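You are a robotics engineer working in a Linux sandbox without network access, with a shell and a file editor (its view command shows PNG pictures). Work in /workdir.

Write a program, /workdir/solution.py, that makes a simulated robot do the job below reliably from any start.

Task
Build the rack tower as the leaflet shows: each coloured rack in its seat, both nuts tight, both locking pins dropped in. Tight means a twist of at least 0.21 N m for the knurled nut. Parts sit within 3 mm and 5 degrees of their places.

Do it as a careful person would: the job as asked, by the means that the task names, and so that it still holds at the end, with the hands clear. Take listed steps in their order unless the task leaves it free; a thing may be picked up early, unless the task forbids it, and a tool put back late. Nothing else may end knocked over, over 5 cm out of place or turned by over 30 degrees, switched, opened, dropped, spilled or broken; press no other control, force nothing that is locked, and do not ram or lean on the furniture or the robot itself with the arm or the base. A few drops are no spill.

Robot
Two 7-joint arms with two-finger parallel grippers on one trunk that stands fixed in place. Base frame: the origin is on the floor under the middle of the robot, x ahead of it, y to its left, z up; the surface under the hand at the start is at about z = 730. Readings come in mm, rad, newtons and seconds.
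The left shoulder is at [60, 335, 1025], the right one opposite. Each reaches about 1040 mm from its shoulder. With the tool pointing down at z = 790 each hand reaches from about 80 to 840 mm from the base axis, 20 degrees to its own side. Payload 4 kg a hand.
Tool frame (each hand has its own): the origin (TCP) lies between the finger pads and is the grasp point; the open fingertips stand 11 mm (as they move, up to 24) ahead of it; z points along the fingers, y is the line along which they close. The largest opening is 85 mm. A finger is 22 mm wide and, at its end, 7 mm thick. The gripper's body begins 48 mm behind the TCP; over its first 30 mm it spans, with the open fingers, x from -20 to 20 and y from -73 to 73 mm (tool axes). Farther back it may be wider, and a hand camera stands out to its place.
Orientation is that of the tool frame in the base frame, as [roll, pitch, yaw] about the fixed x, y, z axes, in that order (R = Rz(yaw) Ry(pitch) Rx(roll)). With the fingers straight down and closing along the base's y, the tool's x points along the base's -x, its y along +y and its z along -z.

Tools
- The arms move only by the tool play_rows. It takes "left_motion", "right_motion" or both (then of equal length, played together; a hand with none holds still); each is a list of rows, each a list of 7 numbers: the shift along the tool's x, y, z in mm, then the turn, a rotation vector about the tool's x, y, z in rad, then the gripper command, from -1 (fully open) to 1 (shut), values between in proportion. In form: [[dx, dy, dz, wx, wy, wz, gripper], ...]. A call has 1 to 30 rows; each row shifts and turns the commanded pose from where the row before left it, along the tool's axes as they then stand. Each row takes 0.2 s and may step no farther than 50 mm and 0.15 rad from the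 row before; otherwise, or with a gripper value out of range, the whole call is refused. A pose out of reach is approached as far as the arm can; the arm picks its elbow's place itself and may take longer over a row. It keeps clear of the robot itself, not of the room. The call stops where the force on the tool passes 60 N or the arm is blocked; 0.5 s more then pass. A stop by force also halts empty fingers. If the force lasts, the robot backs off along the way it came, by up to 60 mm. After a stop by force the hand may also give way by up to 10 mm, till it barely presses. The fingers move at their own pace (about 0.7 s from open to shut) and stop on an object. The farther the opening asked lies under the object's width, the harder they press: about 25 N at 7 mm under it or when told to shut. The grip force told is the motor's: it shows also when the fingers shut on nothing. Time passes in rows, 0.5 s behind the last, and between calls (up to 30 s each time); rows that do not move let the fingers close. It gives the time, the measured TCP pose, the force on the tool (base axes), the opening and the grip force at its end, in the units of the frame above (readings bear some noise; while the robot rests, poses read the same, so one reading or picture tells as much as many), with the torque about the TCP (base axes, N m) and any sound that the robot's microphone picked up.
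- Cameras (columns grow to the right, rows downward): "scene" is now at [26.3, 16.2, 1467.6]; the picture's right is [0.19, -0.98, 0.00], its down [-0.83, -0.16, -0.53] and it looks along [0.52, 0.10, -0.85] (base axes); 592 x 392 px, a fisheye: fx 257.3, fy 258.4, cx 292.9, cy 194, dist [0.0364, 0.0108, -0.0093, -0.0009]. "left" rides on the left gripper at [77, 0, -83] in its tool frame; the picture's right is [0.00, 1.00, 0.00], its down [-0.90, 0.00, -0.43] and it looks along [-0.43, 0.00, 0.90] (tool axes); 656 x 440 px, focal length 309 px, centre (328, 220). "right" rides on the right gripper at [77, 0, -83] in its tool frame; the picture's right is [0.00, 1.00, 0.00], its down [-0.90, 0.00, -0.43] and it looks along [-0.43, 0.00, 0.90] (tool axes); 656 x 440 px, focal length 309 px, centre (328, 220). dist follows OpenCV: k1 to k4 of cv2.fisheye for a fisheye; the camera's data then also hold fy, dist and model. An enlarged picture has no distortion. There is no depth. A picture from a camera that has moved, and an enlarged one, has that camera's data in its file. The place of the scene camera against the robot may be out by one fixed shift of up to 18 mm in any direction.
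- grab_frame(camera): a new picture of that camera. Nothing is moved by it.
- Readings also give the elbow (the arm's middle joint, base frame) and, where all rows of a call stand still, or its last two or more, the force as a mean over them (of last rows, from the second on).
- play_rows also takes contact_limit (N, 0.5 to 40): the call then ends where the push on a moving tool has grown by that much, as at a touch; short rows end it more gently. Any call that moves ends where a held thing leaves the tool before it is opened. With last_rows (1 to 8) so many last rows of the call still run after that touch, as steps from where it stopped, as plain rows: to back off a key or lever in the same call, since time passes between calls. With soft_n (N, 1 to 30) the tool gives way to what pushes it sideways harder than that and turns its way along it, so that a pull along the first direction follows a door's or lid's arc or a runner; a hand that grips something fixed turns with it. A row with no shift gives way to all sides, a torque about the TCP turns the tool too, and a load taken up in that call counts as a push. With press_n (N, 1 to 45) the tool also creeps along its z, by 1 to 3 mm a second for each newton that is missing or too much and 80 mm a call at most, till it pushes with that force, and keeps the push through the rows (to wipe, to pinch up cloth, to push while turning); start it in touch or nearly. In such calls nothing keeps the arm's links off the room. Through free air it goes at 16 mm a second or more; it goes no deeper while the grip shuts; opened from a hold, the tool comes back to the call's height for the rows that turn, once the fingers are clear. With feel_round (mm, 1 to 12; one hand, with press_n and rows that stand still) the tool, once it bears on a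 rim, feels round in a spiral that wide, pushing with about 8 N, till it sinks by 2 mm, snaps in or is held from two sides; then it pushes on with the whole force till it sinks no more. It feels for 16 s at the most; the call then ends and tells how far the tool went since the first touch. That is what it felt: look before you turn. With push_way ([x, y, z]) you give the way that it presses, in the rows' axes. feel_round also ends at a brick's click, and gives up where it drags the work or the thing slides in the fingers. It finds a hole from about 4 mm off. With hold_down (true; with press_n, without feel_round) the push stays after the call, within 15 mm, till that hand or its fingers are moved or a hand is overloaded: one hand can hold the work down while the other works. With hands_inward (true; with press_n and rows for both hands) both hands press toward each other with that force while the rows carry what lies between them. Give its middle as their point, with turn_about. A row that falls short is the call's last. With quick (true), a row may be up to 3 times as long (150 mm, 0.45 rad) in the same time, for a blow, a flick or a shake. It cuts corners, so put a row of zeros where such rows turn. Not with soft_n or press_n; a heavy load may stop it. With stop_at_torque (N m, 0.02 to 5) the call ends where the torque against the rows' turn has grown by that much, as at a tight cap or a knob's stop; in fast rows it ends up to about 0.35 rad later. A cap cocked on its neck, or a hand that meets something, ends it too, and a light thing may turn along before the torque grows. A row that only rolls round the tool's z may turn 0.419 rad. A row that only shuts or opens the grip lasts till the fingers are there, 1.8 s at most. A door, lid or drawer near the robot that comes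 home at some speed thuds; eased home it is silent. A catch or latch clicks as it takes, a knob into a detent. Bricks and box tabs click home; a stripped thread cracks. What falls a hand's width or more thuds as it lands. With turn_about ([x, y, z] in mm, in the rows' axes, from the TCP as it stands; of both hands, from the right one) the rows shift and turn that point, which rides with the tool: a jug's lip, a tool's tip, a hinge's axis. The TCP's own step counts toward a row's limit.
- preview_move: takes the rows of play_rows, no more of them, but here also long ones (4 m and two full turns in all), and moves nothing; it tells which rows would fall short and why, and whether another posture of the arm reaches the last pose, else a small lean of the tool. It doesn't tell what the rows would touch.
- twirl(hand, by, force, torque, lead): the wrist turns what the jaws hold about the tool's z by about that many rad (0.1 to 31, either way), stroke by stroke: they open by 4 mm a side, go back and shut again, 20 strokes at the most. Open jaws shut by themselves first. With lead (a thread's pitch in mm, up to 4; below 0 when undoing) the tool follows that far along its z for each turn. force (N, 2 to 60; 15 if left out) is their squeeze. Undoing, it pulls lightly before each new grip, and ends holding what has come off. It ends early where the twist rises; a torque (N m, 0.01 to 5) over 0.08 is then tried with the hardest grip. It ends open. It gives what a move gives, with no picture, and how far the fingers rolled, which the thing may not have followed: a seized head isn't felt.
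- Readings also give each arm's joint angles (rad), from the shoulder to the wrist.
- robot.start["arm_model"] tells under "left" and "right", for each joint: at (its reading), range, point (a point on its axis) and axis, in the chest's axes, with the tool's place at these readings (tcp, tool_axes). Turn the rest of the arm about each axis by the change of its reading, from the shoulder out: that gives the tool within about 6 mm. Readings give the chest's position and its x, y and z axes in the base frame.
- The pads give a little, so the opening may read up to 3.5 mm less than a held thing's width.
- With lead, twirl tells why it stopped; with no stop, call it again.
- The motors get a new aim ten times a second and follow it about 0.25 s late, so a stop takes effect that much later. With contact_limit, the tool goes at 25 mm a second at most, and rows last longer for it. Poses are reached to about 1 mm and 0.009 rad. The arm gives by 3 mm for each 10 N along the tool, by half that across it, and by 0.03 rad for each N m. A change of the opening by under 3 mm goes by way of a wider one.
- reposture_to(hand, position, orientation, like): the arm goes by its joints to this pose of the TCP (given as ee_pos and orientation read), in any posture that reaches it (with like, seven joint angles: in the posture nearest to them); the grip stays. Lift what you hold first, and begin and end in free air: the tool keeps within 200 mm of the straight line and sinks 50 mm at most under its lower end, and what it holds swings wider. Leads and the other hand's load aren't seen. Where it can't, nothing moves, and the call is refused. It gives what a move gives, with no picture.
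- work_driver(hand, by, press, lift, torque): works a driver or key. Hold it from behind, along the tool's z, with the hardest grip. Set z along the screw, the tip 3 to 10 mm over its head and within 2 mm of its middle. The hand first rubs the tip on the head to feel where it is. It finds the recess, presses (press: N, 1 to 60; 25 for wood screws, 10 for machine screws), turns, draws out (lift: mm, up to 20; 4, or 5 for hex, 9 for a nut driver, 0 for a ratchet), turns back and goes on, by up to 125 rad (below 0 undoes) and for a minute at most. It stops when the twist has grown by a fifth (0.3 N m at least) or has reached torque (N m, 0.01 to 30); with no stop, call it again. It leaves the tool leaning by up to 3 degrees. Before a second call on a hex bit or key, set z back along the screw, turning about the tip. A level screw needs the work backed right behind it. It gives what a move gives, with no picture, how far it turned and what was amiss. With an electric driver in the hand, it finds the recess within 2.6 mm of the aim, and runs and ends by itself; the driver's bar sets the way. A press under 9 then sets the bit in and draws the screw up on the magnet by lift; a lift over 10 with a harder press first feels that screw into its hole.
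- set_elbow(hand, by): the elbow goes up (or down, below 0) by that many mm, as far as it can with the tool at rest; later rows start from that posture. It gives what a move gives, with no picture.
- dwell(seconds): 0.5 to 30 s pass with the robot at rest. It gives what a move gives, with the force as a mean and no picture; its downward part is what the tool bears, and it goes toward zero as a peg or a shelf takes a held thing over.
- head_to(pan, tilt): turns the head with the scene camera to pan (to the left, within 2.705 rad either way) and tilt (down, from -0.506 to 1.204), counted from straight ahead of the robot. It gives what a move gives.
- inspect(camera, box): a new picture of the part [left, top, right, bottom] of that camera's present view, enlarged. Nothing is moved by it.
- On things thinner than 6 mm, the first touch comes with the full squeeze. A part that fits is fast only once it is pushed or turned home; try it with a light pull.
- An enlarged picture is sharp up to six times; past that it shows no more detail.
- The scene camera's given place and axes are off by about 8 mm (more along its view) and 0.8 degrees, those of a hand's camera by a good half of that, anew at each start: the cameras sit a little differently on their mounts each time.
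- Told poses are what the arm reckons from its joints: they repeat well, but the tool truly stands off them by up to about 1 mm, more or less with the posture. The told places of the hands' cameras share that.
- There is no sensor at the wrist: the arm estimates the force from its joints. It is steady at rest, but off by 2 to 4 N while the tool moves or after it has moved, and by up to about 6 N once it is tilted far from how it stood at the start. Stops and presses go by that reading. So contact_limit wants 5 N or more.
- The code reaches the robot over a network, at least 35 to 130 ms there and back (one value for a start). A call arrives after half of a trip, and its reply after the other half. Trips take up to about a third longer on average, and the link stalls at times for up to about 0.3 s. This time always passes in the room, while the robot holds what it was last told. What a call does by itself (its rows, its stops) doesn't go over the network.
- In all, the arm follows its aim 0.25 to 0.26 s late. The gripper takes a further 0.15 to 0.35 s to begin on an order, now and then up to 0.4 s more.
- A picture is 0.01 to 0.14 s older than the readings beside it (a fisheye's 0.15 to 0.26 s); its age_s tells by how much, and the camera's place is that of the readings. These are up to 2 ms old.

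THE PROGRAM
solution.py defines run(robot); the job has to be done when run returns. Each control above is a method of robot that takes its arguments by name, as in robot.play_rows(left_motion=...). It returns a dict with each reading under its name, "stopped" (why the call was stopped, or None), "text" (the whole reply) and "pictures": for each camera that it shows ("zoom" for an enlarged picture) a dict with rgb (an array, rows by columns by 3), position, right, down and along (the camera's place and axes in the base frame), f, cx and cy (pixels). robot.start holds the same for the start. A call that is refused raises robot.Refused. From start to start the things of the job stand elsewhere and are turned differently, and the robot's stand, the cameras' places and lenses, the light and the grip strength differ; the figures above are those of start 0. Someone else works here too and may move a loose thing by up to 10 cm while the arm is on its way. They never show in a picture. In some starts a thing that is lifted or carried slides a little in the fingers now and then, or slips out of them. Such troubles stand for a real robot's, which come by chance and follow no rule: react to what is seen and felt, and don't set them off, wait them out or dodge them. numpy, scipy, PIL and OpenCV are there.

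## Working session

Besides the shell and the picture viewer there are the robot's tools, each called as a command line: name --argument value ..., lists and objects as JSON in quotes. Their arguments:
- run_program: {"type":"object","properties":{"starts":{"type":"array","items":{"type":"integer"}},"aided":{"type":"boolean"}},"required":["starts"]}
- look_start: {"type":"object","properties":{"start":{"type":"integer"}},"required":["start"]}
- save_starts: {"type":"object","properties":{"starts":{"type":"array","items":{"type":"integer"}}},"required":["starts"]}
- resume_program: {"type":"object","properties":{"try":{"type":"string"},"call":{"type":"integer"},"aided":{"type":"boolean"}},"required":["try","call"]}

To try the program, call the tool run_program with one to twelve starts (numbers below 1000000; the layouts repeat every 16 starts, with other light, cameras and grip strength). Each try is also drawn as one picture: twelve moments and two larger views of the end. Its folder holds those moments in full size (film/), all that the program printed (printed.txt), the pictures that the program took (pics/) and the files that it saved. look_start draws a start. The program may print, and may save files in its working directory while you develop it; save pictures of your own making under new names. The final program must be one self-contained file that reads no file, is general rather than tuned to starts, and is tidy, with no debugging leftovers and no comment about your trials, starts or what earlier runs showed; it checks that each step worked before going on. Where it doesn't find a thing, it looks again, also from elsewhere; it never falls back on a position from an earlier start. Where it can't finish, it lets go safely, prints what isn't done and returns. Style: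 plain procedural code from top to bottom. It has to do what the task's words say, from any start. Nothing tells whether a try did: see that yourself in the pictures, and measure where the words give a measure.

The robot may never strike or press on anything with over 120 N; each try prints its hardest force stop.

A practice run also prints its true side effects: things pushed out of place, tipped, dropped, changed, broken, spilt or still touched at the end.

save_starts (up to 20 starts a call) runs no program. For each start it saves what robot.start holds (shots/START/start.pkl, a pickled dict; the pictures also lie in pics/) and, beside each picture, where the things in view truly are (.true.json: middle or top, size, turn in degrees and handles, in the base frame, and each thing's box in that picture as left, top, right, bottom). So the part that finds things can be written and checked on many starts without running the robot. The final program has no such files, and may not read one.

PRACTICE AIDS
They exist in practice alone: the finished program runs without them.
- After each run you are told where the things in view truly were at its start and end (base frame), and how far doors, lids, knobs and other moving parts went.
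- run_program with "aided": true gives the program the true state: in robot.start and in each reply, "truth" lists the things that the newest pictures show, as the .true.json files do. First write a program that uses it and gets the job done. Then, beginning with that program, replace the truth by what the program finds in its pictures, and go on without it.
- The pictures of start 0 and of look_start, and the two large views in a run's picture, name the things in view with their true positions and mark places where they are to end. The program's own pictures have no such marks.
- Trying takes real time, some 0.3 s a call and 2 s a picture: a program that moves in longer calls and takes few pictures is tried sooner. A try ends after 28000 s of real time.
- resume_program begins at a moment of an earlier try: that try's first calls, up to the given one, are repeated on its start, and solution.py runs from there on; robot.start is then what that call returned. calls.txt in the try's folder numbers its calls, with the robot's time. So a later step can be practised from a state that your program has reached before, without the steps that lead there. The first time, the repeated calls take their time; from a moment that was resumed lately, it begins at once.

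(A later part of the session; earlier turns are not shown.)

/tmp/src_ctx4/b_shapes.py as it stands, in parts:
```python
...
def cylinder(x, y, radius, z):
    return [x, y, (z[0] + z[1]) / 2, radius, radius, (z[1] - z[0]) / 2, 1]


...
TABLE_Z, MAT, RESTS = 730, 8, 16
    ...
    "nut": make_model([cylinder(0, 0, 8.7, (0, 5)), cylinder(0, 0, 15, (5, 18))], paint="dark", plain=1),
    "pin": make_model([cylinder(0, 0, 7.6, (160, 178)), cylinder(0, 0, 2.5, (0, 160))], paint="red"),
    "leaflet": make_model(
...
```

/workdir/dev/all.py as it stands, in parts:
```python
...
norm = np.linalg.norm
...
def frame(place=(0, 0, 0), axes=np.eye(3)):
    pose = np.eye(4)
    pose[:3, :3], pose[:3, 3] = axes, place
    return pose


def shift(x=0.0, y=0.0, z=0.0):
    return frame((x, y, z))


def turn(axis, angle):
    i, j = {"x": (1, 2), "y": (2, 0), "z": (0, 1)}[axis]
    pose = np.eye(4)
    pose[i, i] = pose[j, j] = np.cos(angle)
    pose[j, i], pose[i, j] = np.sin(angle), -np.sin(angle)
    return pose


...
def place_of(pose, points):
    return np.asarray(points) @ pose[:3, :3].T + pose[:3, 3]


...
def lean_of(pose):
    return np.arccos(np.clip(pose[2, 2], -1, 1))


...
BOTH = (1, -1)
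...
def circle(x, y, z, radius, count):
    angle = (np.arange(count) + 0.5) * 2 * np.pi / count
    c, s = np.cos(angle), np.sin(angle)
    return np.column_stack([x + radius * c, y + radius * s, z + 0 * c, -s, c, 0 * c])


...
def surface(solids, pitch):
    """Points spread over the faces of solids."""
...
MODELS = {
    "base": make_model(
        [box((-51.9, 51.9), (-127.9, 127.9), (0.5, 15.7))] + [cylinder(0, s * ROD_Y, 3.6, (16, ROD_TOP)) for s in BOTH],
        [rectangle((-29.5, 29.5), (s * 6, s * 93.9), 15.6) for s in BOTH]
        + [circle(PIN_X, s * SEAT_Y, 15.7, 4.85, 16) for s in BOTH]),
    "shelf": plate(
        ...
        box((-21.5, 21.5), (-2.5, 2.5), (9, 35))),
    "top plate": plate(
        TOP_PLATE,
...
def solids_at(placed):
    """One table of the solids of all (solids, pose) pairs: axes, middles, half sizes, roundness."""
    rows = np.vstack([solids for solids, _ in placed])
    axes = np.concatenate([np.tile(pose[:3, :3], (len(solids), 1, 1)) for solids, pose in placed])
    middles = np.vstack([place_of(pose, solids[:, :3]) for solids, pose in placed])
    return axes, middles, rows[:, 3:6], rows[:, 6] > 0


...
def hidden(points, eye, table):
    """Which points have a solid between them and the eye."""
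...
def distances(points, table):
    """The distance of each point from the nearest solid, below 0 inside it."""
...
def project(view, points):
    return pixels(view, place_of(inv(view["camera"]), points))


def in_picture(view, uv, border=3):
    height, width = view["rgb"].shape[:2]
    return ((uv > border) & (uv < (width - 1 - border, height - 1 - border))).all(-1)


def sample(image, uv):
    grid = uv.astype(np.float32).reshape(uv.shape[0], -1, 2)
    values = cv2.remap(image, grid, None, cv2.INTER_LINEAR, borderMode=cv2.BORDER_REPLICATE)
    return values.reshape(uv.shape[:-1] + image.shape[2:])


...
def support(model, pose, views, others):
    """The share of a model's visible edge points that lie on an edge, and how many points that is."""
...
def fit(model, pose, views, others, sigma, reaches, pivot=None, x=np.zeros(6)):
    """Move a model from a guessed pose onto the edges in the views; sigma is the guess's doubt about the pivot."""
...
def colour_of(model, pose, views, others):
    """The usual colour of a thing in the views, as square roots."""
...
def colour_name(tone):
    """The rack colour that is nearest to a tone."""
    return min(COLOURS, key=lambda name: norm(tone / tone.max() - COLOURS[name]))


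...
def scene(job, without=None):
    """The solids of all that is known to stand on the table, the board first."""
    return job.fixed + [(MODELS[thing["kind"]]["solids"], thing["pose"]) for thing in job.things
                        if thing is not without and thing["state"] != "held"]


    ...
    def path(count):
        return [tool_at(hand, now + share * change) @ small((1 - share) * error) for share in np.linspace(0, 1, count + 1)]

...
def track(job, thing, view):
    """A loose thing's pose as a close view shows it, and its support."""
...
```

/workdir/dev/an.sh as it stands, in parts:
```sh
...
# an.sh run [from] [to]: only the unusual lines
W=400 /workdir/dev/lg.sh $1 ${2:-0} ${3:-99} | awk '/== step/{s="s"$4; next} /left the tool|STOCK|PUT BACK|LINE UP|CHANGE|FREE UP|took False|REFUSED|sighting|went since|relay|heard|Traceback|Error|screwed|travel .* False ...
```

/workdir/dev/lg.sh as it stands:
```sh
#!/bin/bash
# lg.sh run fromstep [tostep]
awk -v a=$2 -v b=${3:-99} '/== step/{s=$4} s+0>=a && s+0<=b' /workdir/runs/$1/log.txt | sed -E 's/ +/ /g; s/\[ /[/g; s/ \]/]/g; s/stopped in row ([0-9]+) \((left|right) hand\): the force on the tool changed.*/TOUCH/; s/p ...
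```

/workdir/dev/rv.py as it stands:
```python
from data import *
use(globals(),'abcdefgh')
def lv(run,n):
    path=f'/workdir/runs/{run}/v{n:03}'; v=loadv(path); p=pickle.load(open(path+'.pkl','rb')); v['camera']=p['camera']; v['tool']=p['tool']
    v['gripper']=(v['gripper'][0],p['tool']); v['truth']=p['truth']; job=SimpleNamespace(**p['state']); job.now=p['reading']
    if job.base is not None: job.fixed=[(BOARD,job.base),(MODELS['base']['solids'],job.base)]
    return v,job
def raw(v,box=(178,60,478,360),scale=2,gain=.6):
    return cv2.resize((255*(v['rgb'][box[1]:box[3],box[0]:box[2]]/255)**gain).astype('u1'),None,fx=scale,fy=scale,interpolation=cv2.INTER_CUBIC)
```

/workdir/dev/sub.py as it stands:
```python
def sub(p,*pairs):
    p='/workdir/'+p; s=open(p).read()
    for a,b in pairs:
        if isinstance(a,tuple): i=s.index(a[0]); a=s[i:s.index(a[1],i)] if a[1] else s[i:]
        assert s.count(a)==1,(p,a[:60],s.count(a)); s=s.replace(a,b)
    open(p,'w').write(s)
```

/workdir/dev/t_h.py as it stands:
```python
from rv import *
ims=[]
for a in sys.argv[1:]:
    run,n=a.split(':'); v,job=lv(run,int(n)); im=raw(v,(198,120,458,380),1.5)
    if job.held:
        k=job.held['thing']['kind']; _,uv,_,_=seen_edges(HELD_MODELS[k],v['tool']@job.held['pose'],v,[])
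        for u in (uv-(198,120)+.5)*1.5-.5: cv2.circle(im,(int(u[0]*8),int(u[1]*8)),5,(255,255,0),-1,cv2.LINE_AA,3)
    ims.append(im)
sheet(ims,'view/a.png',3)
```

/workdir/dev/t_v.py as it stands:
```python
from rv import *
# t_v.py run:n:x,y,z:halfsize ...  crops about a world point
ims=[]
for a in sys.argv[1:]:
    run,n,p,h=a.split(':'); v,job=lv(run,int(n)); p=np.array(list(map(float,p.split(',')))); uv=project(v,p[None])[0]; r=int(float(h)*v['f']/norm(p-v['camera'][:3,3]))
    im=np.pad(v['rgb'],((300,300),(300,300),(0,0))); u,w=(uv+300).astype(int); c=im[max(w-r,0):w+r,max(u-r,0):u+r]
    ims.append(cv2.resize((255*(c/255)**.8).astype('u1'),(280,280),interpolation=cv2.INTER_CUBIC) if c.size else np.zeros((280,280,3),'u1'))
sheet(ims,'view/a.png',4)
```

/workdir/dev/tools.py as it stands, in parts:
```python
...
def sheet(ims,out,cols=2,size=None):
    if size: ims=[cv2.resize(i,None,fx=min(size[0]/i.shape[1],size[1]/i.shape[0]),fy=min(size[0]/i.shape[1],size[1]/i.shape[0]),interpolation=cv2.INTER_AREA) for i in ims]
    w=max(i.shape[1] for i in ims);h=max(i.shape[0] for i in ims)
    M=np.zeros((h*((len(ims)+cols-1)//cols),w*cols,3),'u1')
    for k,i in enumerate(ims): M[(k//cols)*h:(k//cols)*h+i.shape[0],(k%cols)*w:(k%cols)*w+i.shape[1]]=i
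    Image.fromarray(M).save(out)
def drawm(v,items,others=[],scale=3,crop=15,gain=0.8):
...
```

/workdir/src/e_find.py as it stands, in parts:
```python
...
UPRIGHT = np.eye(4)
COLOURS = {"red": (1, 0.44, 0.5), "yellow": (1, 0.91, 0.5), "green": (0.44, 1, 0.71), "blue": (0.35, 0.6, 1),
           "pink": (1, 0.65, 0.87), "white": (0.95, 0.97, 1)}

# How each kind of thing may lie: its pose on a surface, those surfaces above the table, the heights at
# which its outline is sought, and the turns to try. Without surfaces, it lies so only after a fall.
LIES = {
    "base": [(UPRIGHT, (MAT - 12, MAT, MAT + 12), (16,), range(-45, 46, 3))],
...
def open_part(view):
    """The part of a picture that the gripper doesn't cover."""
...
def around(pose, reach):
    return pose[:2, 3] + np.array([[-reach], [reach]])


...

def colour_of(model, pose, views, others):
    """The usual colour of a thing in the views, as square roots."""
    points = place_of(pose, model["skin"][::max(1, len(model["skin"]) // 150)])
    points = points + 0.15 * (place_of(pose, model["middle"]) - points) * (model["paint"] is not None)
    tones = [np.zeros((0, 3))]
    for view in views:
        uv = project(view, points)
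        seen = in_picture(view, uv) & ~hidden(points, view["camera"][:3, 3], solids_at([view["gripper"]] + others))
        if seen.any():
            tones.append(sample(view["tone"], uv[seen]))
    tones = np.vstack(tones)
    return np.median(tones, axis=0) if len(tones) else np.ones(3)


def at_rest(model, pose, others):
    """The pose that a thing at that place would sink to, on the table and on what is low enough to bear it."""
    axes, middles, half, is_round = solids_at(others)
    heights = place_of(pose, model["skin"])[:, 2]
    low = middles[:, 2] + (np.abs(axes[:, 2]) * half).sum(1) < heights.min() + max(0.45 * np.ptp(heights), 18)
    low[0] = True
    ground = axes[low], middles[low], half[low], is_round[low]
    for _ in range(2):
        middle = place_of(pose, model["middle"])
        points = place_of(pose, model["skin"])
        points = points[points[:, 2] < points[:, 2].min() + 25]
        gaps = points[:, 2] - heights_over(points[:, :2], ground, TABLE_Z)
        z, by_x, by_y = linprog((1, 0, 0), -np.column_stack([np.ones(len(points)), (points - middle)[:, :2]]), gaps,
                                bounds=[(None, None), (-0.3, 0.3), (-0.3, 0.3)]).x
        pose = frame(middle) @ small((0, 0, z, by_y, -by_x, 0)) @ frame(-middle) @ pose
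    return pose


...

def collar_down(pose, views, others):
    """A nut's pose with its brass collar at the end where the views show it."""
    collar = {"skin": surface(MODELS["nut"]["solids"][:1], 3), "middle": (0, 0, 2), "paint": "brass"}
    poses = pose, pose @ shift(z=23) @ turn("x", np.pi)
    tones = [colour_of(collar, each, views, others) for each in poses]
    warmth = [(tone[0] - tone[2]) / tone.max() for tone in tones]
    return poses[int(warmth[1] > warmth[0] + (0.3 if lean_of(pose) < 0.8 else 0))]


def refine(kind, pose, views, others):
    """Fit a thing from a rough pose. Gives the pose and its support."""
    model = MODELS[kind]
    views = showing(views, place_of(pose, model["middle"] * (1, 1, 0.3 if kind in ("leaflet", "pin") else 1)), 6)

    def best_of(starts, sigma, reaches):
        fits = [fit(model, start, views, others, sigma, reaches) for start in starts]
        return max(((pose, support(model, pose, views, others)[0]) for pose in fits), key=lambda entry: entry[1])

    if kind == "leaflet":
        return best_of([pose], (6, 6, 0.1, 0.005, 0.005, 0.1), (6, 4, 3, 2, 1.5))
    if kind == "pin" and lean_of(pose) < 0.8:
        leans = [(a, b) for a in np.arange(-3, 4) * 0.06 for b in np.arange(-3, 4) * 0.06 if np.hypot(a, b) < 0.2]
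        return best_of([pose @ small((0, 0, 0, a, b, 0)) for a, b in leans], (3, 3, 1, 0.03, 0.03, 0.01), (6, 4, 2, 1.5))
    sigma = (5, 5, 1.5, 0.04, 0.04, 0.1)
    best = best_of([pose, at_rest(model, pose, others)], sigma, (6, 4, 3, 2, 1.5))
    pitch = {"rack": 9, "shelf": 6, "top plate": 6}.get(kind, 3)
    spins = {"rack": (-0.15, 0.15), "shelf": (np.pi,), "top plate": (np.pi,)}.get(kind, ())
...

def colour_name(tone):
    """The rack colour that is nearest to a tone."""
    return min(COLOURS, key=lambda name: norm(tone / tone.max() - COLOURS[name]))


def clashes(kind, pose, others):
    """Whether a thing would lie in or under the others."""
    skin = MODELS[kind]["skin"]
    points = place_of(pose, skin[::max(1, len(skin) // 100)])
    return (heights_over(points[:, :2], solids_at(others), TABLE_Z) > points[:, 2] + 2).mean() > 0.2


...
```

View /workdir/view/a.png

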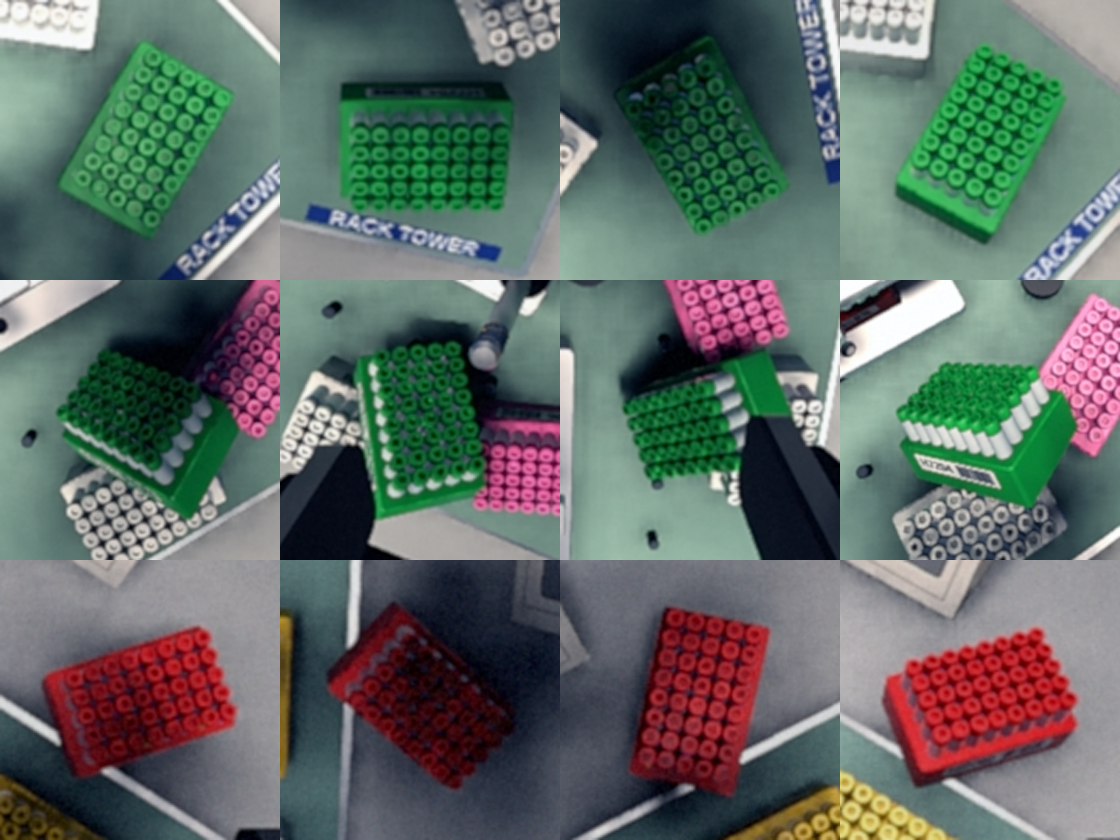

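```bash
cd /workdir; W=420 dev/lg.sh 013_start7 16 17 | grep -E "twirl|TEXT|left |screwed" | cut -c1-330 | head -24; echo; W=420 dev/lg.sh 013_start12 16 16 | grep -E "twirl|TEXT|left |screwed" | cut -c1-200 | head -24
```

```text
926 take nut [374 -144 730] left cost 0.0 lean [0 0 0] seat
948 left 7.4 off [-0.3 -0.2 7.4 0.5 0 0]
948 #473 twirl {'hand': 'left', 'by': 31, 'lead': 1.25, 'torque': 0.32} F [-0.7 -0.6 0.9] w 43.9 
948 TEXT fingers rolled: 15.359 | strokes: 6
1010 #474 twirl {'hand': 'left', 'by': 31, 'lead': 1.25, 'torque': 0.32} F [-1 -1.5 0.7] w 43.9 
1010 TEXT fingers rolled: 12.741 | strokes: 5
1071 #475 twirl {'hand': 'left', 'by': 31, 'lead': 1.25, 'torque': 0.32} F [-0.9 -0.7 -1.4] w 43.9 the twist at the wrist rose to the torque asked for
1071 TEXT fingers rolled: 9.913 | strokes: 6 | stopped: the twist at the wrist rose to the torque asked for
1138 screwed True 2.0
1163 #490 play_rows {} F [2.2 -3.2 1.4] w 0.0 stopped in row 8 (right hand): the held thing left the tool; the commanded pose is now the measured one
1189 take nut [521 174 738] left cost 3.5 lean [0 -35 0] relay [460 31 738]
1226 left -2.4 off [0.2 0.2 -2.4 -0.4 -0.1 0.3]
1258 left -1.0 off [-0.3 -0.3 -1 0 0.4 0.1]
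1258 #549 twirl {'hand': 'right', 'by': np.float64(10.182656383482254), 'lead': 1.25, 'torque': 0.32} F [-0.2 0.5 -1] w 44.8 
1258 TEXT fingers rolled: 10.175 | strokes: 5
1306 #550 twirl {'hand': 'right', 'by': np.float64(7.2147049188487244), 'lead': 1.25, 'torque': 0.32} F [-1.6 1.2 -0.3] w 44.8 
1306 TEXT fingers rolled: 7.208 | strokes: 4
1341 #551 twirl {'hand': 'right', 'by': np.float64(9.772699537888911), 'lead': 1.25, 'torque': 0.32} F [-0.3 -0.4 -1.4] w 44.8 
1341 TEXT fingers rolled: 9.774 | strokes: 5
1388 #552 twirl {'hand': 'right', 'by': np.float64(11.927646608727969), 'lead': 1.25, 'torque': 0.32} F [-0.7 0.9 0.1] w 44.8 
1388 TEXT fingers rolled: 11.921 | strokes: 6
1449 #553 twirl {'hand': 'right', 'by': np.float64(19.48974047858144), 'lead': 1.25, 'torque': 0.32} F [-0.2 0.5 0] w 17.6 the grip shut on nothing
1449 TEXT fingers rolled: 8.727 | strokes: 4 | stopped: the grip shut on nothing
1501 screwed False 6.7

853 TEXT right joints allow a turn about the tool's z of: [1.745, -4.712] | the right tool went since the first touch: [1.0, 0.8, -5.4] | stopped in row 2 (right hand): it sank and bears again, or is 
857 left 7.2 off [1.7 1 7.2 0.1 -0.5 -0.2]
857 #457 twirl {'hand': 'right', 'by': 9, 'lead': 1.25, 'torque': 0.32} F [-2.6 1.5 -0.6] w 43.9 
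857 TEXT fingers rolled: 9.006 | strokes: 4
901 #458 twirl {'hand': 'right', 'by': -31, 'lead': -1.25} F [-3.6 1.4 -1.5] w 29.2 it has come off its thread and is still held
901 TEXT fingers rolled: -10.297 | strokes: 4 | stopped: it has come off its thread and is still held
947 screwed False 13.4
971 left 7.4 off [-0.2 0.6 7.4 0 -0.2 0.1]
971 #473 twirl {'hand': 'right', 'by': 31, 'lead': 1.25, 'torque': 0.32} F [-1.2 1.6 1.7] w 43.9 
971 TEXT fingers rolled: 12.392 | strokes: 5
1032 #474 twirl {'hand': 'right', 'by': 31, 'lead': 1.25, 'torque': 0.32} F [-3.5 2 0.1] w 43.9 
1032 TEXT fingers rolled: 12.915 | strokes: 5
1094 #475 twirl {'hand': 'right', 'by': np.float64(24.68697797685195), 'lead': 1.25, 'torque': 0.32} F [-2.2 1.8 1] w 43.9 
1094 TEXT fingers rolled: 12.741 | strokes: 5
1156 #476 twirl {'hand': 'right', 'by': np.float64(10.677850421334938), 'lead': 1.25, 'torque': 0.32} F [-0.8 0.1 -0.5] w 43.9 the twist at the wrist rose to the torque asked for
1156 TEXT fingers rolled: 3.159 | strokes: 4 | stopped: the twist at the wrist rose to the torque asked for
1194 screwed True -1.7
```

```bash
cd /workdir; cat runs/01[23]*/log.txt | grep " track " | sed -E 's/.* track ([a-z ]+) \[.*sup ([0-9.]+).*/\1 \2/; s/^[a-z]+ rack/rack/; s/top plate/top/' | python3 -c "
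import sys,collections
D=collections.defaultdict(list)
for l in sys.stdin:
    p=l.split(); D[p[0]].append(float(p[-1]))
for k,v in D.items(): v.sort(); print(k,len(v),v[:22],'med',v[len(v)//2])
"; W=170 dev/lg.sh 013_start0 6 9 | grep -E "take|travel|CHANGE|PREVIEW|=="
```

```text
spacer 144 [0.35, 0.37, 0.38, 0.4, 0.4, 0.41, 0.43, 0.45, 0.45, 0.46, 0.5, 0.5, 0.52, 0.53, 0.54, 0.55, 0.55, 0.55, 0.56, 0.56, 0.57, 0.57] med 0.73
rack 152 [0.15, 0.18, 0.19, 0.26, 0.26, 0.27, 0.3, 0.33, 0.37, 0.38, 0.4, 0.5, 0.66, 0.69, 0.69, 0.7, 0.72, 0.73, 0.74, 0.74, 0.74, 0.74] med 0.82
shelf 42 [0.49, 0.71, 0.71, 0.71, 0.72, 0.72, 0.72, 0.73, 0.73, 0.73, 0.74, 0.74, 0.75, 0.76, 0.76, 0.76, 0.76, 0.76, 0.76, 0.77, 0.77, 0.77] med 0.77
top 16 [0.64, 0.65, 0.65, 0.7, 0.7, 0.71, 0.73, 0.75, 0.76, 0.79, 0.8, 0.81, 0.82, 0.83, 0.84, 0.9] med 0.76
nut 36 [0.37, 0.42, 0.43, 0.45, 0.46, 0.47, 0.48, 0.49, 0.54, 0.54, 0.56, 0.59, 0.59, 0.6, 0.6, 0.6, 0.6, 0.61, 0.62, 0.62, 0.62, 0.63] med 0.62
pin 36 [0.33, 0.42, 0.46, 0.47, 0.48, 0.5, 0.5, 0.53, 0.53, 0.53, 0.54, 0.56, 0.57, 0.57, 0.58, 0.59, 0.59, 0.61, 0.61, 0.61, 0.62, 0.62] med 0.61
487 == step 6 call 200 ('spacer', 'spacer', (0, 112, 67))
487 take spacer [450 50 738] right cost 1.4 lean [0 -25 0] seat
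493 travel left True [330 520 1120] [-1 -0.3 -0.8 0.1 -0.4 -0.1] [-1.38 0.07 -0.81 1.57 0.05 1.51 0.21]
513 travel right True [565 188 975] [-0.6 1.9 0 0 -0.3 -0.1] [1.3 1 1.31 1.1 1.96 -1.24 -2.58]
530 == step 7 call 219 ('spacer', 'spacer', (0, -112, 67))
530 take spacer [623 238 738] left cost 1.4 lean [0 -55 0] seat
577 travel right False [330 -520 1120] [6.7 -195.1 0.9 -26.9 -5.4 -22.3] [0.28 0.73 1.93 1.61 2.45 -1.3 -2.3]
582 travel left True [627 249 845] [0.7 -0.1 -0.3 -0.1 0.1 0.3] [-0.61 1.45 -1.2 0.94 0.27 1.44 1.75]
639 travel right False [330 -520 1120] [4.8 -196.4 0.4 -27.2 -5.3 -22.7] [0.28 0.73 1.93 1.61 2.44 -1.3 -2.3]
643 travel left True [576 -20 971] [0.7 -0.1 0.9 -0.1 0.2 0] [-0.13 1.28 -1.26 0.84 0.19 1.45 1.51]
657 == step 8 call 260 ('rack', 'yellow rack', (0, 50, 63))
657 take yellow rack [672 -137 737] right cost 0.2 lean [20 -20 88] seat
671 travel right True [667 -138 837] [-0.1 -0.6 -0.6 0.1 0 -0.3] [0.9 0.95 1.03 1.64 1.88 -0.77 -2.32]
694 == step 9 call 279 ('rack', 'green rack', (0, -50, 63))
694 take green rack [468 -242 737] right cost 0.1 lean [-9 9 90] seat
756 travel right False [570 34 859] [311.4 -72.1 200.9 7.4 -64.7 -23.5] [0.87 1.35 1.84 0.6 2.09 -1.02 -2.48]
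779 travel right True [471 -239 812] [-1.1 0.1 -0.3 0 0 0] [1.04 1.07 1.32 1.79 2.25 -1.23 -1.56]
785 travel right True [471 -239 812] [0.8 -0.6 0 0 0.2 0] [1.03 1.08 1.33 1.78 2.24 -1.25 -1.55]
791 take green rack [470 -242 750] right cost 0.1 lean [-9 9 90] seat
824 take green rack [468 -243 737] left cost 0.7 lean [20 -20 88] seat
```

```bash
cd /workdir; W=150 dev/lg.sh 013_start7 17 17 | grep -vE "TEXT|twirl|seat \[" | cut -c1-140 | head -40
```

```text
1142 == step 17 call 477 ('nut', 'nut', (0, -112, 168))
1142 take nut [409 266 738] right cost 0.0 lean [0 0 0] seat
1156 v85 track nut [409 266 738] [-0.6 -0.3 0 -0.3 0 0] sup 0.81 
1156 #486 c12 F [0.9 -0.4 1.9] w 50.0 
1163 took True w 29.2
1163 #490 play_rows {} F [2.2 -3.2 1.4] w 0.0 stopped in row 8 (right hand): the held thing left the tool; the commanded pose is now the mea
1165 travel right False [619 -31 955] [-63.3 133.7 8.2 -2.5 -3.8 -0.8] [0.58 1 -0.67 0.63 0.63 1.61 -0.96]
1165 LINE UP failed, w 0.0
1165 PUT BACK, still held: True
1189 STOCK v89 4 views 2s {} nut[521 174 747]/0/0.89
1189 take nut [521 174 738] left cost 3.5 lean [0 -35 0] relay [460 31 738]
1207 v90 track nut [521 174 738] [0.4 -0.5 0 0 0 0] sup 0.65 
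1207 #514 c12 F [2.5 -1.4 0.3] w 46.1 
1213 took True w 29.5
1218 v91 in_hand [-2.5 -0.1 2.8 0 0 0] sup 0.69 0.1s 
1220 v92 in_hand [-1.6 0.1 2.2 0 0 0] sup 0.75 0.1s 
1223 v93 in_hand [0.5 0 -0.4 0 0 0] sup 0.68 0.1s 
1224 #528 c10 F [2.9 -0.7 0.9] w 29.2 
1226 left -2.4 off [0.2 0.2 -2.4 -0.4 -0.1 0.3]
1229 take nut [460 31 738] right cost 0.0 lean [0 0 0] seat
1241 v94 track nut [460 31 738] [-0.6 1.3 0 0 0 0] sup 0.75 
1241 #537 c12 F [-0.3 1 -1.4] w 50.4 
1248 took True w 30.1
1252 v95 in_hand [-0.8 -0.1 3.3 0 0 0] sup 0.53 0.1s 
1255 v96 in_hand [-0.2 0 0.3 0 0 0] sup 0.52 0.1s 
1256 #548 c10 F [0.3 0 -0.9] w 30.1 
1258 left -1.0 off [-0.3 -0.3 -1 0 0.4 0.1]
1501 screwed False 6.7
1503 LINE UP failed, w 17.6
1503 PUT BACK, still held: True
1515 v99 sighting [-0.4 0.6 14.1 0.4 0.2 0] sup 0.12 vs 0.09 
1534 STOCK v103 4 views 4s {} nut[612 29 915]/0/0.64
1534 v103 seat check True [-1.4 0.7 0 0 0 0] sup 0.04 
1534 take nut [612 29 906] right cost 0.4 lean [0 0 0] seat
1545 v104 track nut [612 29 906] [0.1 -0.4 0 0 0 0] sup 0.65 
1545 #587 c12 F [-2.3 0.7 -0.4] w 50.4 
1552 took True w 29.2
1555 v105 in_hand [-0.3 0 -0.3 0 0 0] sup 0.60 0.1s 
1556 #595 c10 F [-1.5 0.7 1.9] w 29.2 TOUCH
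1558 left 7.5 off [-0.2 -0.7 7.5 -0.2 0 0.3]
```

```bash
cd /workdir; python3 dev/t_v.py 013_start7:{86,87,88,89}:521,174,747:28 013_start7:90:521,174,747:28 013_start7:94:460,31,747:28 013_start7:{101,104}:612,29,915:28; cp view/a.png view/b.png; python3 dev/t_h.py 013_start7:{91,93,95,96,105,84}; python3 - <<'E'
from PIL import Image
a,b=Image.open('/workdir/view/a.png'),Image.open('/workdir/view/b.png'); a=a.resize((a.width*3//4,a.height*3//4)); b=b.resize((b.width*3//4,b.height*3//4))
m=Image.new('RGB',(max(a.width,b.width),a.height+b.height)); m.paste(b,(0,0)); m.paste(a,(0,b.height)); m.save('/workdir/view/a.png')
E
```

```text
(no output)
```

View /workdir/view/a.png

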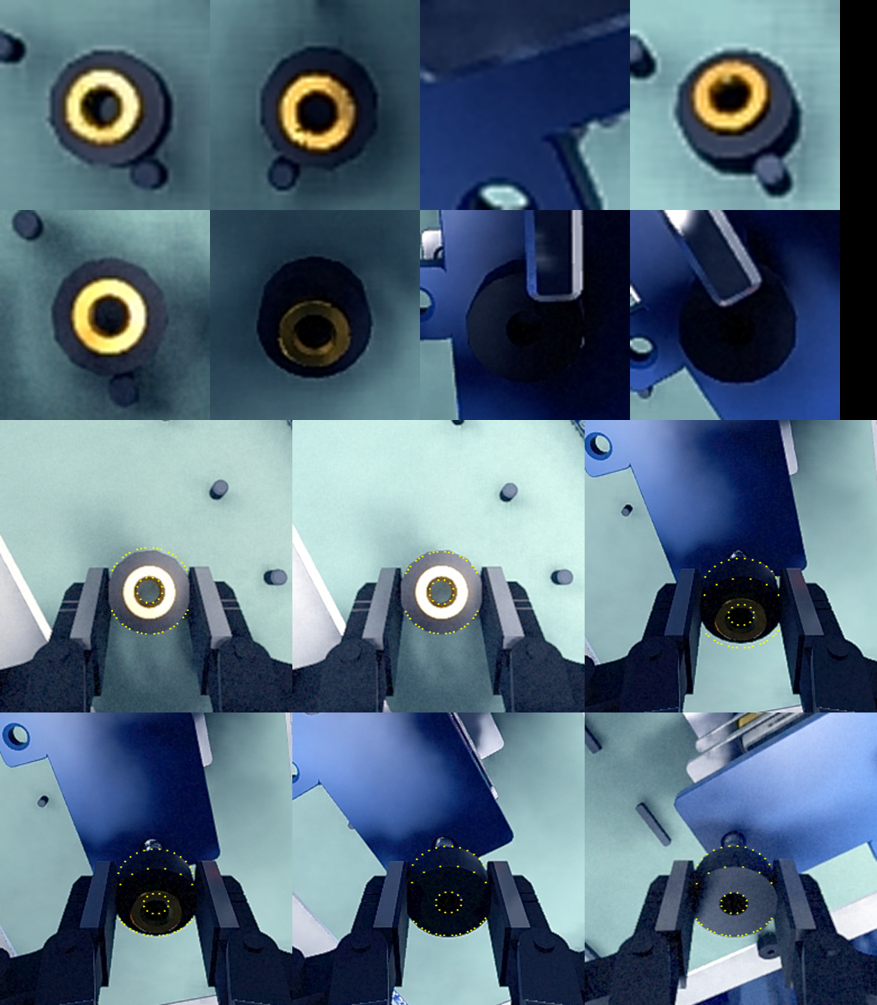

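```bash
cd /workdir; cat > dev/t_col.py <<'E'
from rv import *
import re
def warmth(pose,views,others):
    nut=MODELS['nut']['solids']
    collar={"skin": surface(nut[:1], 3), "middle": (0, 0, 2), "paint": "brass"}
    out=[]
    for each in (pose, pose @ shift(z=23) @ turn("x", np.pi)):
        t=colour_of(collar,each,views,others+[(nut[1:],each)]); out.append((t[0]-t[2])/t.max())
    t=colour_of({"skin": circle(0,0,11.5,15,40)[:,:3], "middle": (0, 0, 11.5), "paint": "d"},pose,views,others)
    return np.array(out+[(t[0]-t[2])/t.max()]).round(2)
R={}
for run in sorted(os.listdir('runs')):
    if not run.startswith(('012','013')) or not os.path.exists(f'runs/{run}/log.txt'): continue
    for l in open(f'runs/{run}/log.txt'):
        m=re.search(r' v(\d+) track (nut|\w+ rack) \[ *(\S+) +(\S+).*sup (\S+)',l)
        if m and float(m.group(5))>0.4:
            v,job=lv(run,int(m.group(1))); xy=np.array([float(m.group(3)),float(m.group(4))])
            t=min(job.things,key=lambda t:norm(t['pose'][:2,3]-xy)); t['pose']=track(job,t,v)[0]
            if m.group(2)=='nut': print(run[2:],m.group(1),round(np.degrees(lean_of(t['pose']))),warmth(t['pose'],[v],scene(job,t)),end=' | ')
            else:
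                tone=colour_of(MODELS['rack'],t['pose'],[v],scene(job,t)); tone/=tone.max(); R.setdefault(t['name'],[]).append(tone)
                if colour_name(tone)+' rack'!=t['name']: print('\nWRONG',run,m.group(1),t['name'],tone)
print()
for k,v in R.items(): print(k,len(v),np.mean(v,0),np.std(v,0))
E
python3 dev/t_col.py
```

```text
WRONG 012_start0 75 blue rack [1. 1. 1.]

WRONG 012_start0 95 blue rack [1. 1. 1.]
2_start0 107 0 [ 0.   -0.46 -0.45] | 2_start10 77 0 [ 0.   -0.28 -0.34] | 2_start10 79 0 [ 0.   -0.48 -0.5 ] | 2_start10 80 0 [ 0.   -0.41 -0.45] | 2_start10 82 0 [ 0.   -0.36 -0.46] | 
WRONG 012_start11 35 red rack [1.    0.539 0.703]

WRONG 012_start11 38 red rack [1.    0.554 0.733]
2_start5 94 0 [ 0.   -0.45 -0.46] | 2_start5 98 0 [ 0.   -0.45 -0.46] | 2_start5 101 0 [ 0.   -0.45 -0.48] | 2_start5 102 90 [ 0.   -0.41 -0.41] | 2_start5 105 90 [ 0.   -0.38 -0.39] | 2_start5 106 90 [ 0.   -0.45 -0.45] | 2_start5 109 90 [ 0.   -0.45 -0.46] | 2_start5 110 90 [ 0.   -0.46 -0.46] | 2_start5 113 0 [ 0.   -0.35 -0.36] | 2_start5 115 0 [0. 0. 0.] | 
WRONG 012_start9 47 blue rack [1. 1. 1.]
3_start0 78 0 [ 0.   -0.45 -0.46] | 3_start0 80 0 [ 0.   -0.39 -0.37] | 3_start12 83 0 [ 0.   -0.36 -0.37] | 3_start12 86 0 [ 0.   -0.44 -0.44] | 3_start12 91 0 [ 0.   -0.36 -0.42] | 
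WRONG 013_start14 160 green rack [0.741 0.893 1.   ]
3_start15 77 0 [ 0.   -0.41 -0.37] | 3_start15 82 0 [ 0.   -0.44 -0.45] | 3_start15 85 0 [ 0.   -0.4  -0.41] | 3_start2 109 0 [ 0.   -0.25 -0.27] | 3_start2 112 0 [ 0.   -0.32 -0.35] | 3_start2 117 0 [ 0.   -0.42 -0.4 ] | 3_start6 74 0 [ 0.   -0.47 -0.46] | 3_start6 80 28 [ 0.   -0.18 -0.19] | 3_start7 83 0 [ 0.   -0.44 -0.44] | 3_start7 85 8 [ 0.   -0.47 -0.47] | 3_start7 90 0 [ 0.    0.39 -0.25] | 3_start7 94 0 [ 0.    0.34 -0.42] | 3_start7 104 0 [ 0.   -0.41 -0.43] | 3_start9 83 0 [ 0.   -0.3  -0.32] | 3_start9 86 0 [ 0.   -0.37 -0.35] | 
blue rack 38 [0.377 0.506 1.   ] [0.186 0.152 0.   ]
red rack 30 [1.    0.419 0.536] [0.    0.055 0.082]
yellow rack 20 [1.    0.919 0.53 ] [0.002 0.035 0.08 ]
green rack 25 [0.451 0.996 0.799] [0.075 0.021 0.074]
white rack 14 [0.832 0.899 1.   ] [0.07  0.043 0.   ]
pink rack 14 [0.978 0.597 0.97 ] [0.042 0.04  0.032]
```

```bash
cd /workdir; cp -r src /tmp/src_ctx5; cat > /tmp/ed1.py <<'E'
import sys; sys.path.insert(0,'/workdir/dev')
from sub import sub
sub('src/b_shapes.py',('cylinder(0, 0, 7.6, (160, 178)), cylinder(0, 0, 2.5, (0, 160))','cylinder(0, 0, 7.9, (162, 176)), cylinder(0, 0, 2.5, (0, 162))'))
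sub('src/e_find.py',
(('COLOURS = {','\n\n# How each kind'),'''COLOURS = {"red": (1, 0.44, 0.54), "yellow": (1, 0.92, 0.52), "green": (0.44, 1, 0.75), "blue": (0.34, 0.55, 1),
           "pink": (0.99, 0.63, 0.92), "white": (0.9, 0.95, 1)}'''),
(('def colour_of','def at_rest'),'''def tone_at(points, views, others):
    """The usual colour of points in the views, as square roots."""
    tones = [np.zeros((0, 3))]
    for view in views:
        uv = project(view, points)
        seen = in_picture(view, uv) & ~hidden(points, view["camera"][:3, 3], solids_at([view["gripper"]] + others))
        if seen.any():
            tones.append(sample(view["tone"], uv[seen]))
    tones = np.vstack(tones)
    return np.median(tones, axis=0) if len(tones) else np.ones(3)


def tone_of(model, pose, views, others):
    points = model["skin"][::max(1, len(model["skin"]) // 150)]
    points = points + 0.15 * (model["middle"] - points) * (model["paint"] is not None)
    return tone_at(place_of(pose, points), views, others)


def likeness(tones, name):
    """By how much tones are nearer to one of the COLOURS than to all the rest."""
    hues = tones / tones.max(-1, keepdims=True)
    gaps = {other: norm(hues - np.float32(colour), axis=-1) for other, colour in COLOURS.items()}
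    return np.min([gap for other, gap in gaps.items() if other != name], axis=0) - gaps[name]


'''),
(('def collar_down','def refine'),'''def collar_down(pose, views, others):
    """A nut's pose with its brass collar at the end where the views show it."""
    collar, head = MODELS["nut"]["solids"][:, None]
    poses = pose, pose @ shift(z=23) @ turn("x", np.pi)
    tones = [tone_at(place_of(each, surface(collar, 3)), views, others + [(head, each)]) for each in poses]
    warmth = [(tone[0] - tone[2]) / tone.max() for tone in tones]
    return poses[int(warmth[1] > max(warmth[0], 0.05))]


def best_fit(model, starts, views, others, sigma, reaches):
    """The best supported of the fits from several poses, and its support."""
    fits = [fit(model, start, views, others, sigma, reaches) for start in starts]
    return max(((pose, support(model, pose, views, others)[0]) for pose in fits), key=lambda entry: entry[1])


'''),
(('''    def best_of(starts''','''    if kind == "leaflet"'''),'''    def best_of(starts, sigma, reaches):
        return best_fit(model, starts, views, others, sigma, reaches)

'''),
(('def colour_name','def clashes'),'''def patch_poses(model, colour, views, others, area):
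    """Rough poses, at any slant, in which a thing lies within the patches of its colour in the views."""
    paints = []
    for view in views:
        paint = np.clip(likeness(view["tone"], colour) / 0.1, -1, 1)
        paints.append(cv2.morphologyEx(paint, cv2.MORPH_CLOSE, np.ones((11, 11))) * open_part(view))

    def cover(points, blur):
        return sum(sample(cv2.GaussianBlur(paint, (0, 0), blur), project(view, points)) for view, paint in zip(views, paints))

    (x0, y0), (x1, y1) = area
    spots = np.mgrid[x0:x1:10, y0:y1:10, TABLE_Z + 20:TABLE_Z + 230:10].reshape(3, -1, 21).transpose(1, 2, 0)
    scores, spots = cover(spots, 12).ravel(), spots.reshape(-1, 3)
    top = np.argsort(-scores)[:1500]
    top = top[(distances(spots[top], solids_at(others)) > 10) & (scores[top] > 1)]
    if not len(top):
        return []
    random = np.random.default_rng(0)
    points = model["skin"][::len(model["skin"]) // 120] - model["middle"]
    middles = spots[top[0]] + random.normal(0, 8, (3000, 3))
    spins = Rotation.from_quat(random.normal(size=(3000, 4)))
    for spread in (1, 0.7, 0.5, 0.35, 0.25, 0.15):
        tries = [(middles + random.normal(0, 8 * spread, middles.shape),
                  Rotation.from_rotvec(random.normal(0, 0.3 * spread, middles.shape)) * spins) for _ in range(6)]
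        middles, spins = np.vstack([middles] + [m for m, _ in tries]), Rotation.concatenate([spins] + [s for _, s in tries])
        scores = cover(np.float32(points @ spins.as_matrix().swapaxes(1, 2) + middles[:, None]), 1 + 4 * spread).mean(1)
        keep = np.argsort(-scores)[:500]
        middles, spins = middles[keep], spins[keep]
    return [frame(middle, axes) @ frame(-model["middle"]) for middle, axes in zip(middles, spins.as_matrix())]


'''))
E
python3 /tmp/ed1.py; cat > dev/t_sl.py <<'E'
from rv import *
CASES={'a':('013_start14',range(75,79),'green',(481,-164,755)),'b':('013_start14',range(93,97),'green',(502,80,788)),'c':('013_start2',range(41,45),'red',(678,-19,760))}
ims=[]
for c in sys.argv[1:]:
    run,ns,colour,p=CASES[c]; V=[lv(run,n) for n in ns]; job=V[-1][1]; views=[v for v,_ in V]
    job.things=[t for t in job.things if t['name']!=colour+' rack']
    T=[t for v in views for t in v['truth'] if colour in t['name']]; print(T[0])
    t0=time.time(); P=patch_poses(MODELS['rack'],colour,views,scene(job),around(frame(p),190)); print(time.time()-t0)
    for k in (0,1,2,5,10,20,50,100,200,400): print(k,place_of(P[k],MODELS['rack']['middle']).round(),P[k][:3,1].round(2),P[k][:3,2].round(2))
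    ims+=[cv2.resize(drawm(v,[(MODELS['rack'],P[0])],scale=2),(280,280)) for v in views]
sheet(ims,'view/a.png',4)
E
python3 dev/t_sl.py a b c
```

```text
{'name': 'green half rack', 'centre': [481.0, -164.0, 760.0], 'size': [82.0, 53.0, 44.0], 'yaw': -75.0, 'tilt': 0, 'foot_top_z': [738.0, 782.0]}
1.2872257232666016
0 [ 480. -163.  747.] [0.06 0.03 1.  ] [ 0.97  0.22 -0.06]
1 [ 478. -162.  748.] [0.07 0.   1.  ] [ 0.97  0.25 -0.07]
2 [ 478. -164.  747.] [0.08 0.01 1.  ] [ 0.98  0.2  -0.08]
5 [ 480. -168.  744.] [0.03 0.14 0.99] [ 0.96  0.29 -0.07]
10 [ 481. -167.  746.] [0.06 0.2  0.98] [ 0.98  0.2  -0.1 ]
20 [ 481. -167.  746.] [-0.    0.15  0.99] [ 0.95  0.3  -0.05]
50 [ 480. -167.  742.] [-0.02 -0.21 -0.98] [ 0.94  0.34 -0.09]
100 [ 481. -166.  748.] [ 0.   -0.09 -1.  ] [-0.95 -0.3   0.03]
200 [ 481. -167.  750.] [-0.03  0.11  0.99] [ 0.95  0.3  -0.  ]
400 [ 482. -171.  744.] [ 0.01 -0.2  -0.98] [-0.93 -0.36  0.06]
{'name': 'green half rack', 'centre': [502.0, 80.0, 788.0], 'size': [82.0, 53.0, 44.0], 'yaw': -129.0, 'tilt': 55, 'foot_top_z': [736.0, 841.0]}
1.058577060699463
0 [495.  83. 764.] [0.58 0.09 0.81] [ 0.62 -0.7  -0.37]
1 [495.  82. 768.] [ 0.9   0.44 -0.03] [ 0.44 -0.89 -0.12]
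2 [496.  81. 766.] [0.89 0.45 0.05] [ 0.45 -0.88 -0.16]
5 [496.  83. 762.] [0.55 0.03 0.84] [ 0.59 -0.72 -0.36]
10 [495.  83. 770.] [0.87 0.49 0.01] [ 0.49 -0.87 -0.09]
20 [496.  80. 772.] [ 0.81  0.56 -0.15] [ 0.57 -0.82 -0.03]
50 [493.  75. 773.] [ 0.11 -0.24  0.97] [ 0.43 -0.86 -0.26]
100 [498.  78. 773.] [ 0.38 -0.07  0.92] [ 0.52 -0.81 -0.27]
200 [494.  84. 761.] [0.45 0.02 0.89] [ 0.5  -0.83 -0.24]
400 [499.  83. 777.] [ 0.1  -0.41  0.91] [-0.21  0.88  0.42]
{'name': 'red half rack', 'centre': [678.0, -19.0, 756.0], 'size': [82.0, 53.0, 44.0], 'yaw': 140.0, 'tilt': 6, 'foot_top_z': [730.0, 783.0]}
1.1528165340423584
0 [675. -18. 743.] [-0.12  0.21  0.97] [-0.64 -0.76  0.08]
1 [677. -20. 743.] [-0.1   0.24  0.97] [-0.68 -0.73  0.11]
2 [675. -17. 739.] [-0.03  0.08  1.  ] [-0.67 -0.75  0.04]
5 [677. -19. 742.] [-0.04 -0.06 -1.  ] [-0.66 -0.75  0.07]
10 [676. -17. 736.] [ 0.08 -0.1  -0.99] [-0.63 -0.78  0.03]
20 [676. -19. 746.] [-0.06  0.09  0.99] [-0.63 -0.77  0.03]
50 [679. -21. 740.] [ 0.04 -0.01  1.  ] [-0.69 -0.72  0.02]
100 [673. -18. 740.] [0.01 0.05 1.  ] [-0.68 -0.73  0.05]
200 [674. -14. 744.] [ 0.16 -0.12 -0.98] [0.64 0.77 0.01]
400 [683. -22. 753.] [ 0.3  -0.3  -0.91] [ 0.65  0.76 -0.03]
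```

View /workdir/view/a.png

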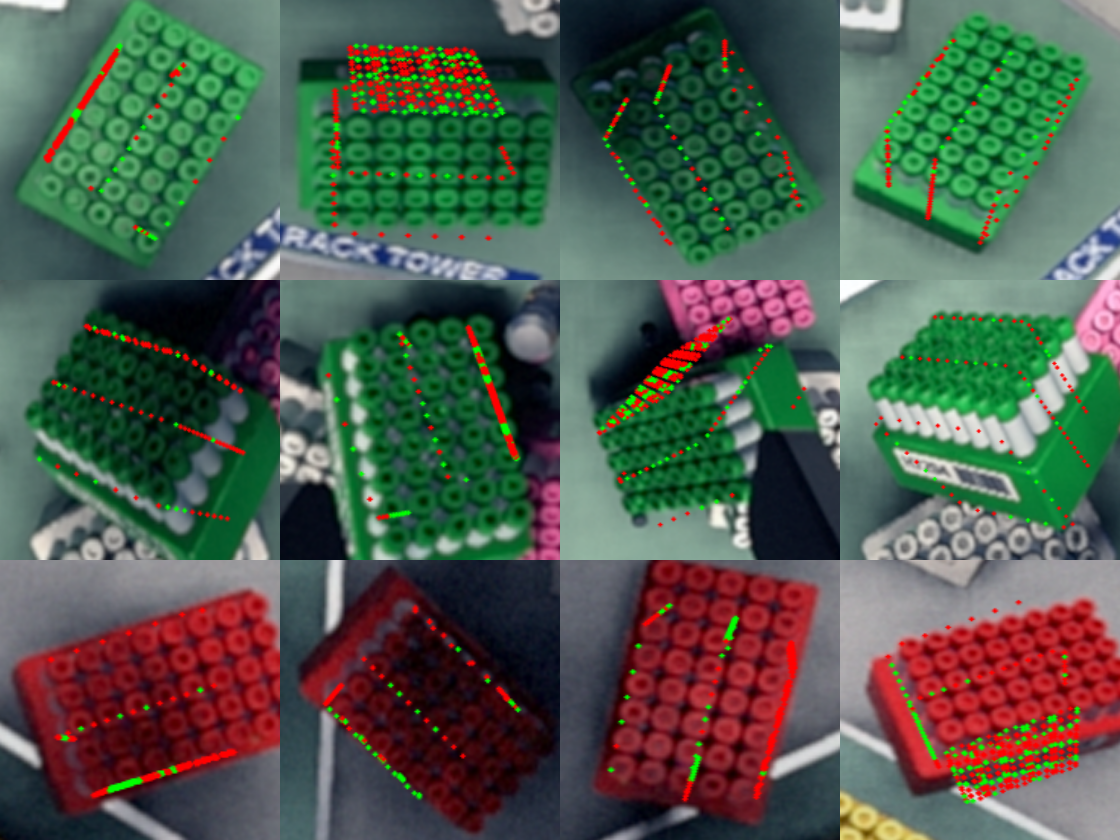

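```bash
cd /workdir; cat > /tmp/ed2.py <<'E'
import sys; sys.path.insert(0,'/workdir/dev')
from sub import sub
sub('src/e_find.py',
(('def patch_poses','def clashes'),'''def patch_pose(colour, views, others, area):
    """The rough pose of a rack's middle, at any slant, that covers the patches of its colour best; or None."""
    paints = [cv2.morphologyEx(np.clip(likeness(view["tone"], colour) / 0.1, -1, 1), cv2.MORPH_CLOSE, np.ones((11, 11)))
              * open_part(view) for view in views]

    def painted(points, blur):
        return np.array([sample(cv2.GaussianBlur(paint, (0, 0), blur), project(view, points))
                         for view, paint in zip(views, paints)])

    (x0, y0), (x1, y1) = area
    spots = np.mgrid[x0:x1:10, y0:y1:10, TABLE_Z + 20:TABLE_Z + 230:10].reshape(3, -1, 21).transpose(1, 2, 0)
    scores, spots = painted(spots, 12).sum(0).ravel(), spots.reshape(-1, 3)
    top = np.argsort(-scores)[:1500]
    top = top[(distances(spots[top], solids_at(others)) > 10) & (scores[top] > 1)]
    if not len(top):
        return None
    face = np.array(list(product(BOTH, *[np.linspace(-0.85, 0.85, 7)] * 2)))
    faces, half = np.vstack([np.roll(face, axis, 1) for axis in range(3)]), np.array([26.3, 40.8, 22])
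    faces[:, :2] *= 1 - 0.15 * np.maximum(faces[:, 2:], 0)
    sights = np.array([view["camera"][:3, 3] - spots[top[0]] for view in views])
    random = np.random.default_rng(0)
    tries = np.hstack([np.tile(spots[top[0]], (500, 1)), random.normal(size=(500, 4))])
    for spread in 0.75 ** np.arange(9):
        tries[:, 3:] /= norm(tries[:, 3:], axis=1, keepdims=True)
        tries = np.repeat(tries, 3000 // len(tries), 0) + spread * random.normal(0, [9] * 3 + [0.15] * 4, (3000, 7))
        axes = Rotation.from_quat(tries[:, 3:]).as_matrix()
        paint = painted(faces * half @ axes.swapaxes(1, 2) + tries[:, None, :3], 2 + 2 * spread)
        scores = (paint.reshape(len(views), -1, 3, len(face)).mean(3) * np.abs(sights @ axes).swapaxes(0, 1) / half).sum((0, 2))
        tries = tries[np.argsort(-scores)[:300]]
    return frame(tries[0, :3], Rotation.from_quat(tries[0, 3:]).as_matrix())


'''))
E
python3 /tmp/ed2.py; cat > dev/t_sl.py <<'E'
from rv import *
CASES={'a':('013_start14',range(75,79),'green',(481,-164,755)),'b':('013_start14',range(93,97),'green',(502,80,788)),'c':('013_start2',range(41,45),'red',(678,-19,760))}
ims=[]
for c in sys.argv[1:]:
    run,ns,colour,p=CASES[c]; V=[lv(run,n) for n in ns]; job=V[-1][1]; views=[v for v,_ in V]
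    job.things=[t for t in job.things if t['name']!=colour+' rack']
    T=[t for v in views for t in v['truth'] if colour in t['name']]; print(T[0])
    t0=time.time(); P=patch_pose(colour,views,scene(job),around(frame(p),190)); print(time.time()-t0)
    print(P[:3,3].round(),P[:3,1].round(2),P[:3,2].round(2))
    ims+=[cv2.resize(drawm(v,[(MODELS['rack'],P@shift(z=-22))],scale=2),(280,280)) for v in views]
sheet(ims,'view/a.png',4)
E
python3 dev/t_sl.py a b c
```

```text
{'name': 'green half rack', 'centre': [481.0, -164.0, 760.0], 'size': [82.0, 53.0, 44.0], 'yaw': -75.0, 'tilt': 0, 'foot_top_z': [738.0, 782.0]}
1.4810590744018555
[ 480. -166.  753.] [-0.24  0.97  0.07] [ 0.08 -0.05  1.  ]
{'name': 'green half rack', 'centre': [502.0, 80.0, 788.0], 'size': [82.0, 53.0, 44.0], 'yaw': -129.0, 'tilt': 55, 'foot_top_z': [736.0, 841.0]}
1.3778111934661865
[499.  82. 775.] [-0.56 -0.61  0.57] [ 0.77 -0.11  0.63]
{'name': 'red half rack', 'centre': [678.0, -19.0, 756.0], 'size': [82.0, 53.0, 44.0], 'yaw': 140.0, 'tilt': 6, 'foot_top_z': [730.0, 783.0]}
1.5537142753601074
[681. -21. 743.] [-0.75  0.65  0.14] [0.2  0.01 0.98]
```

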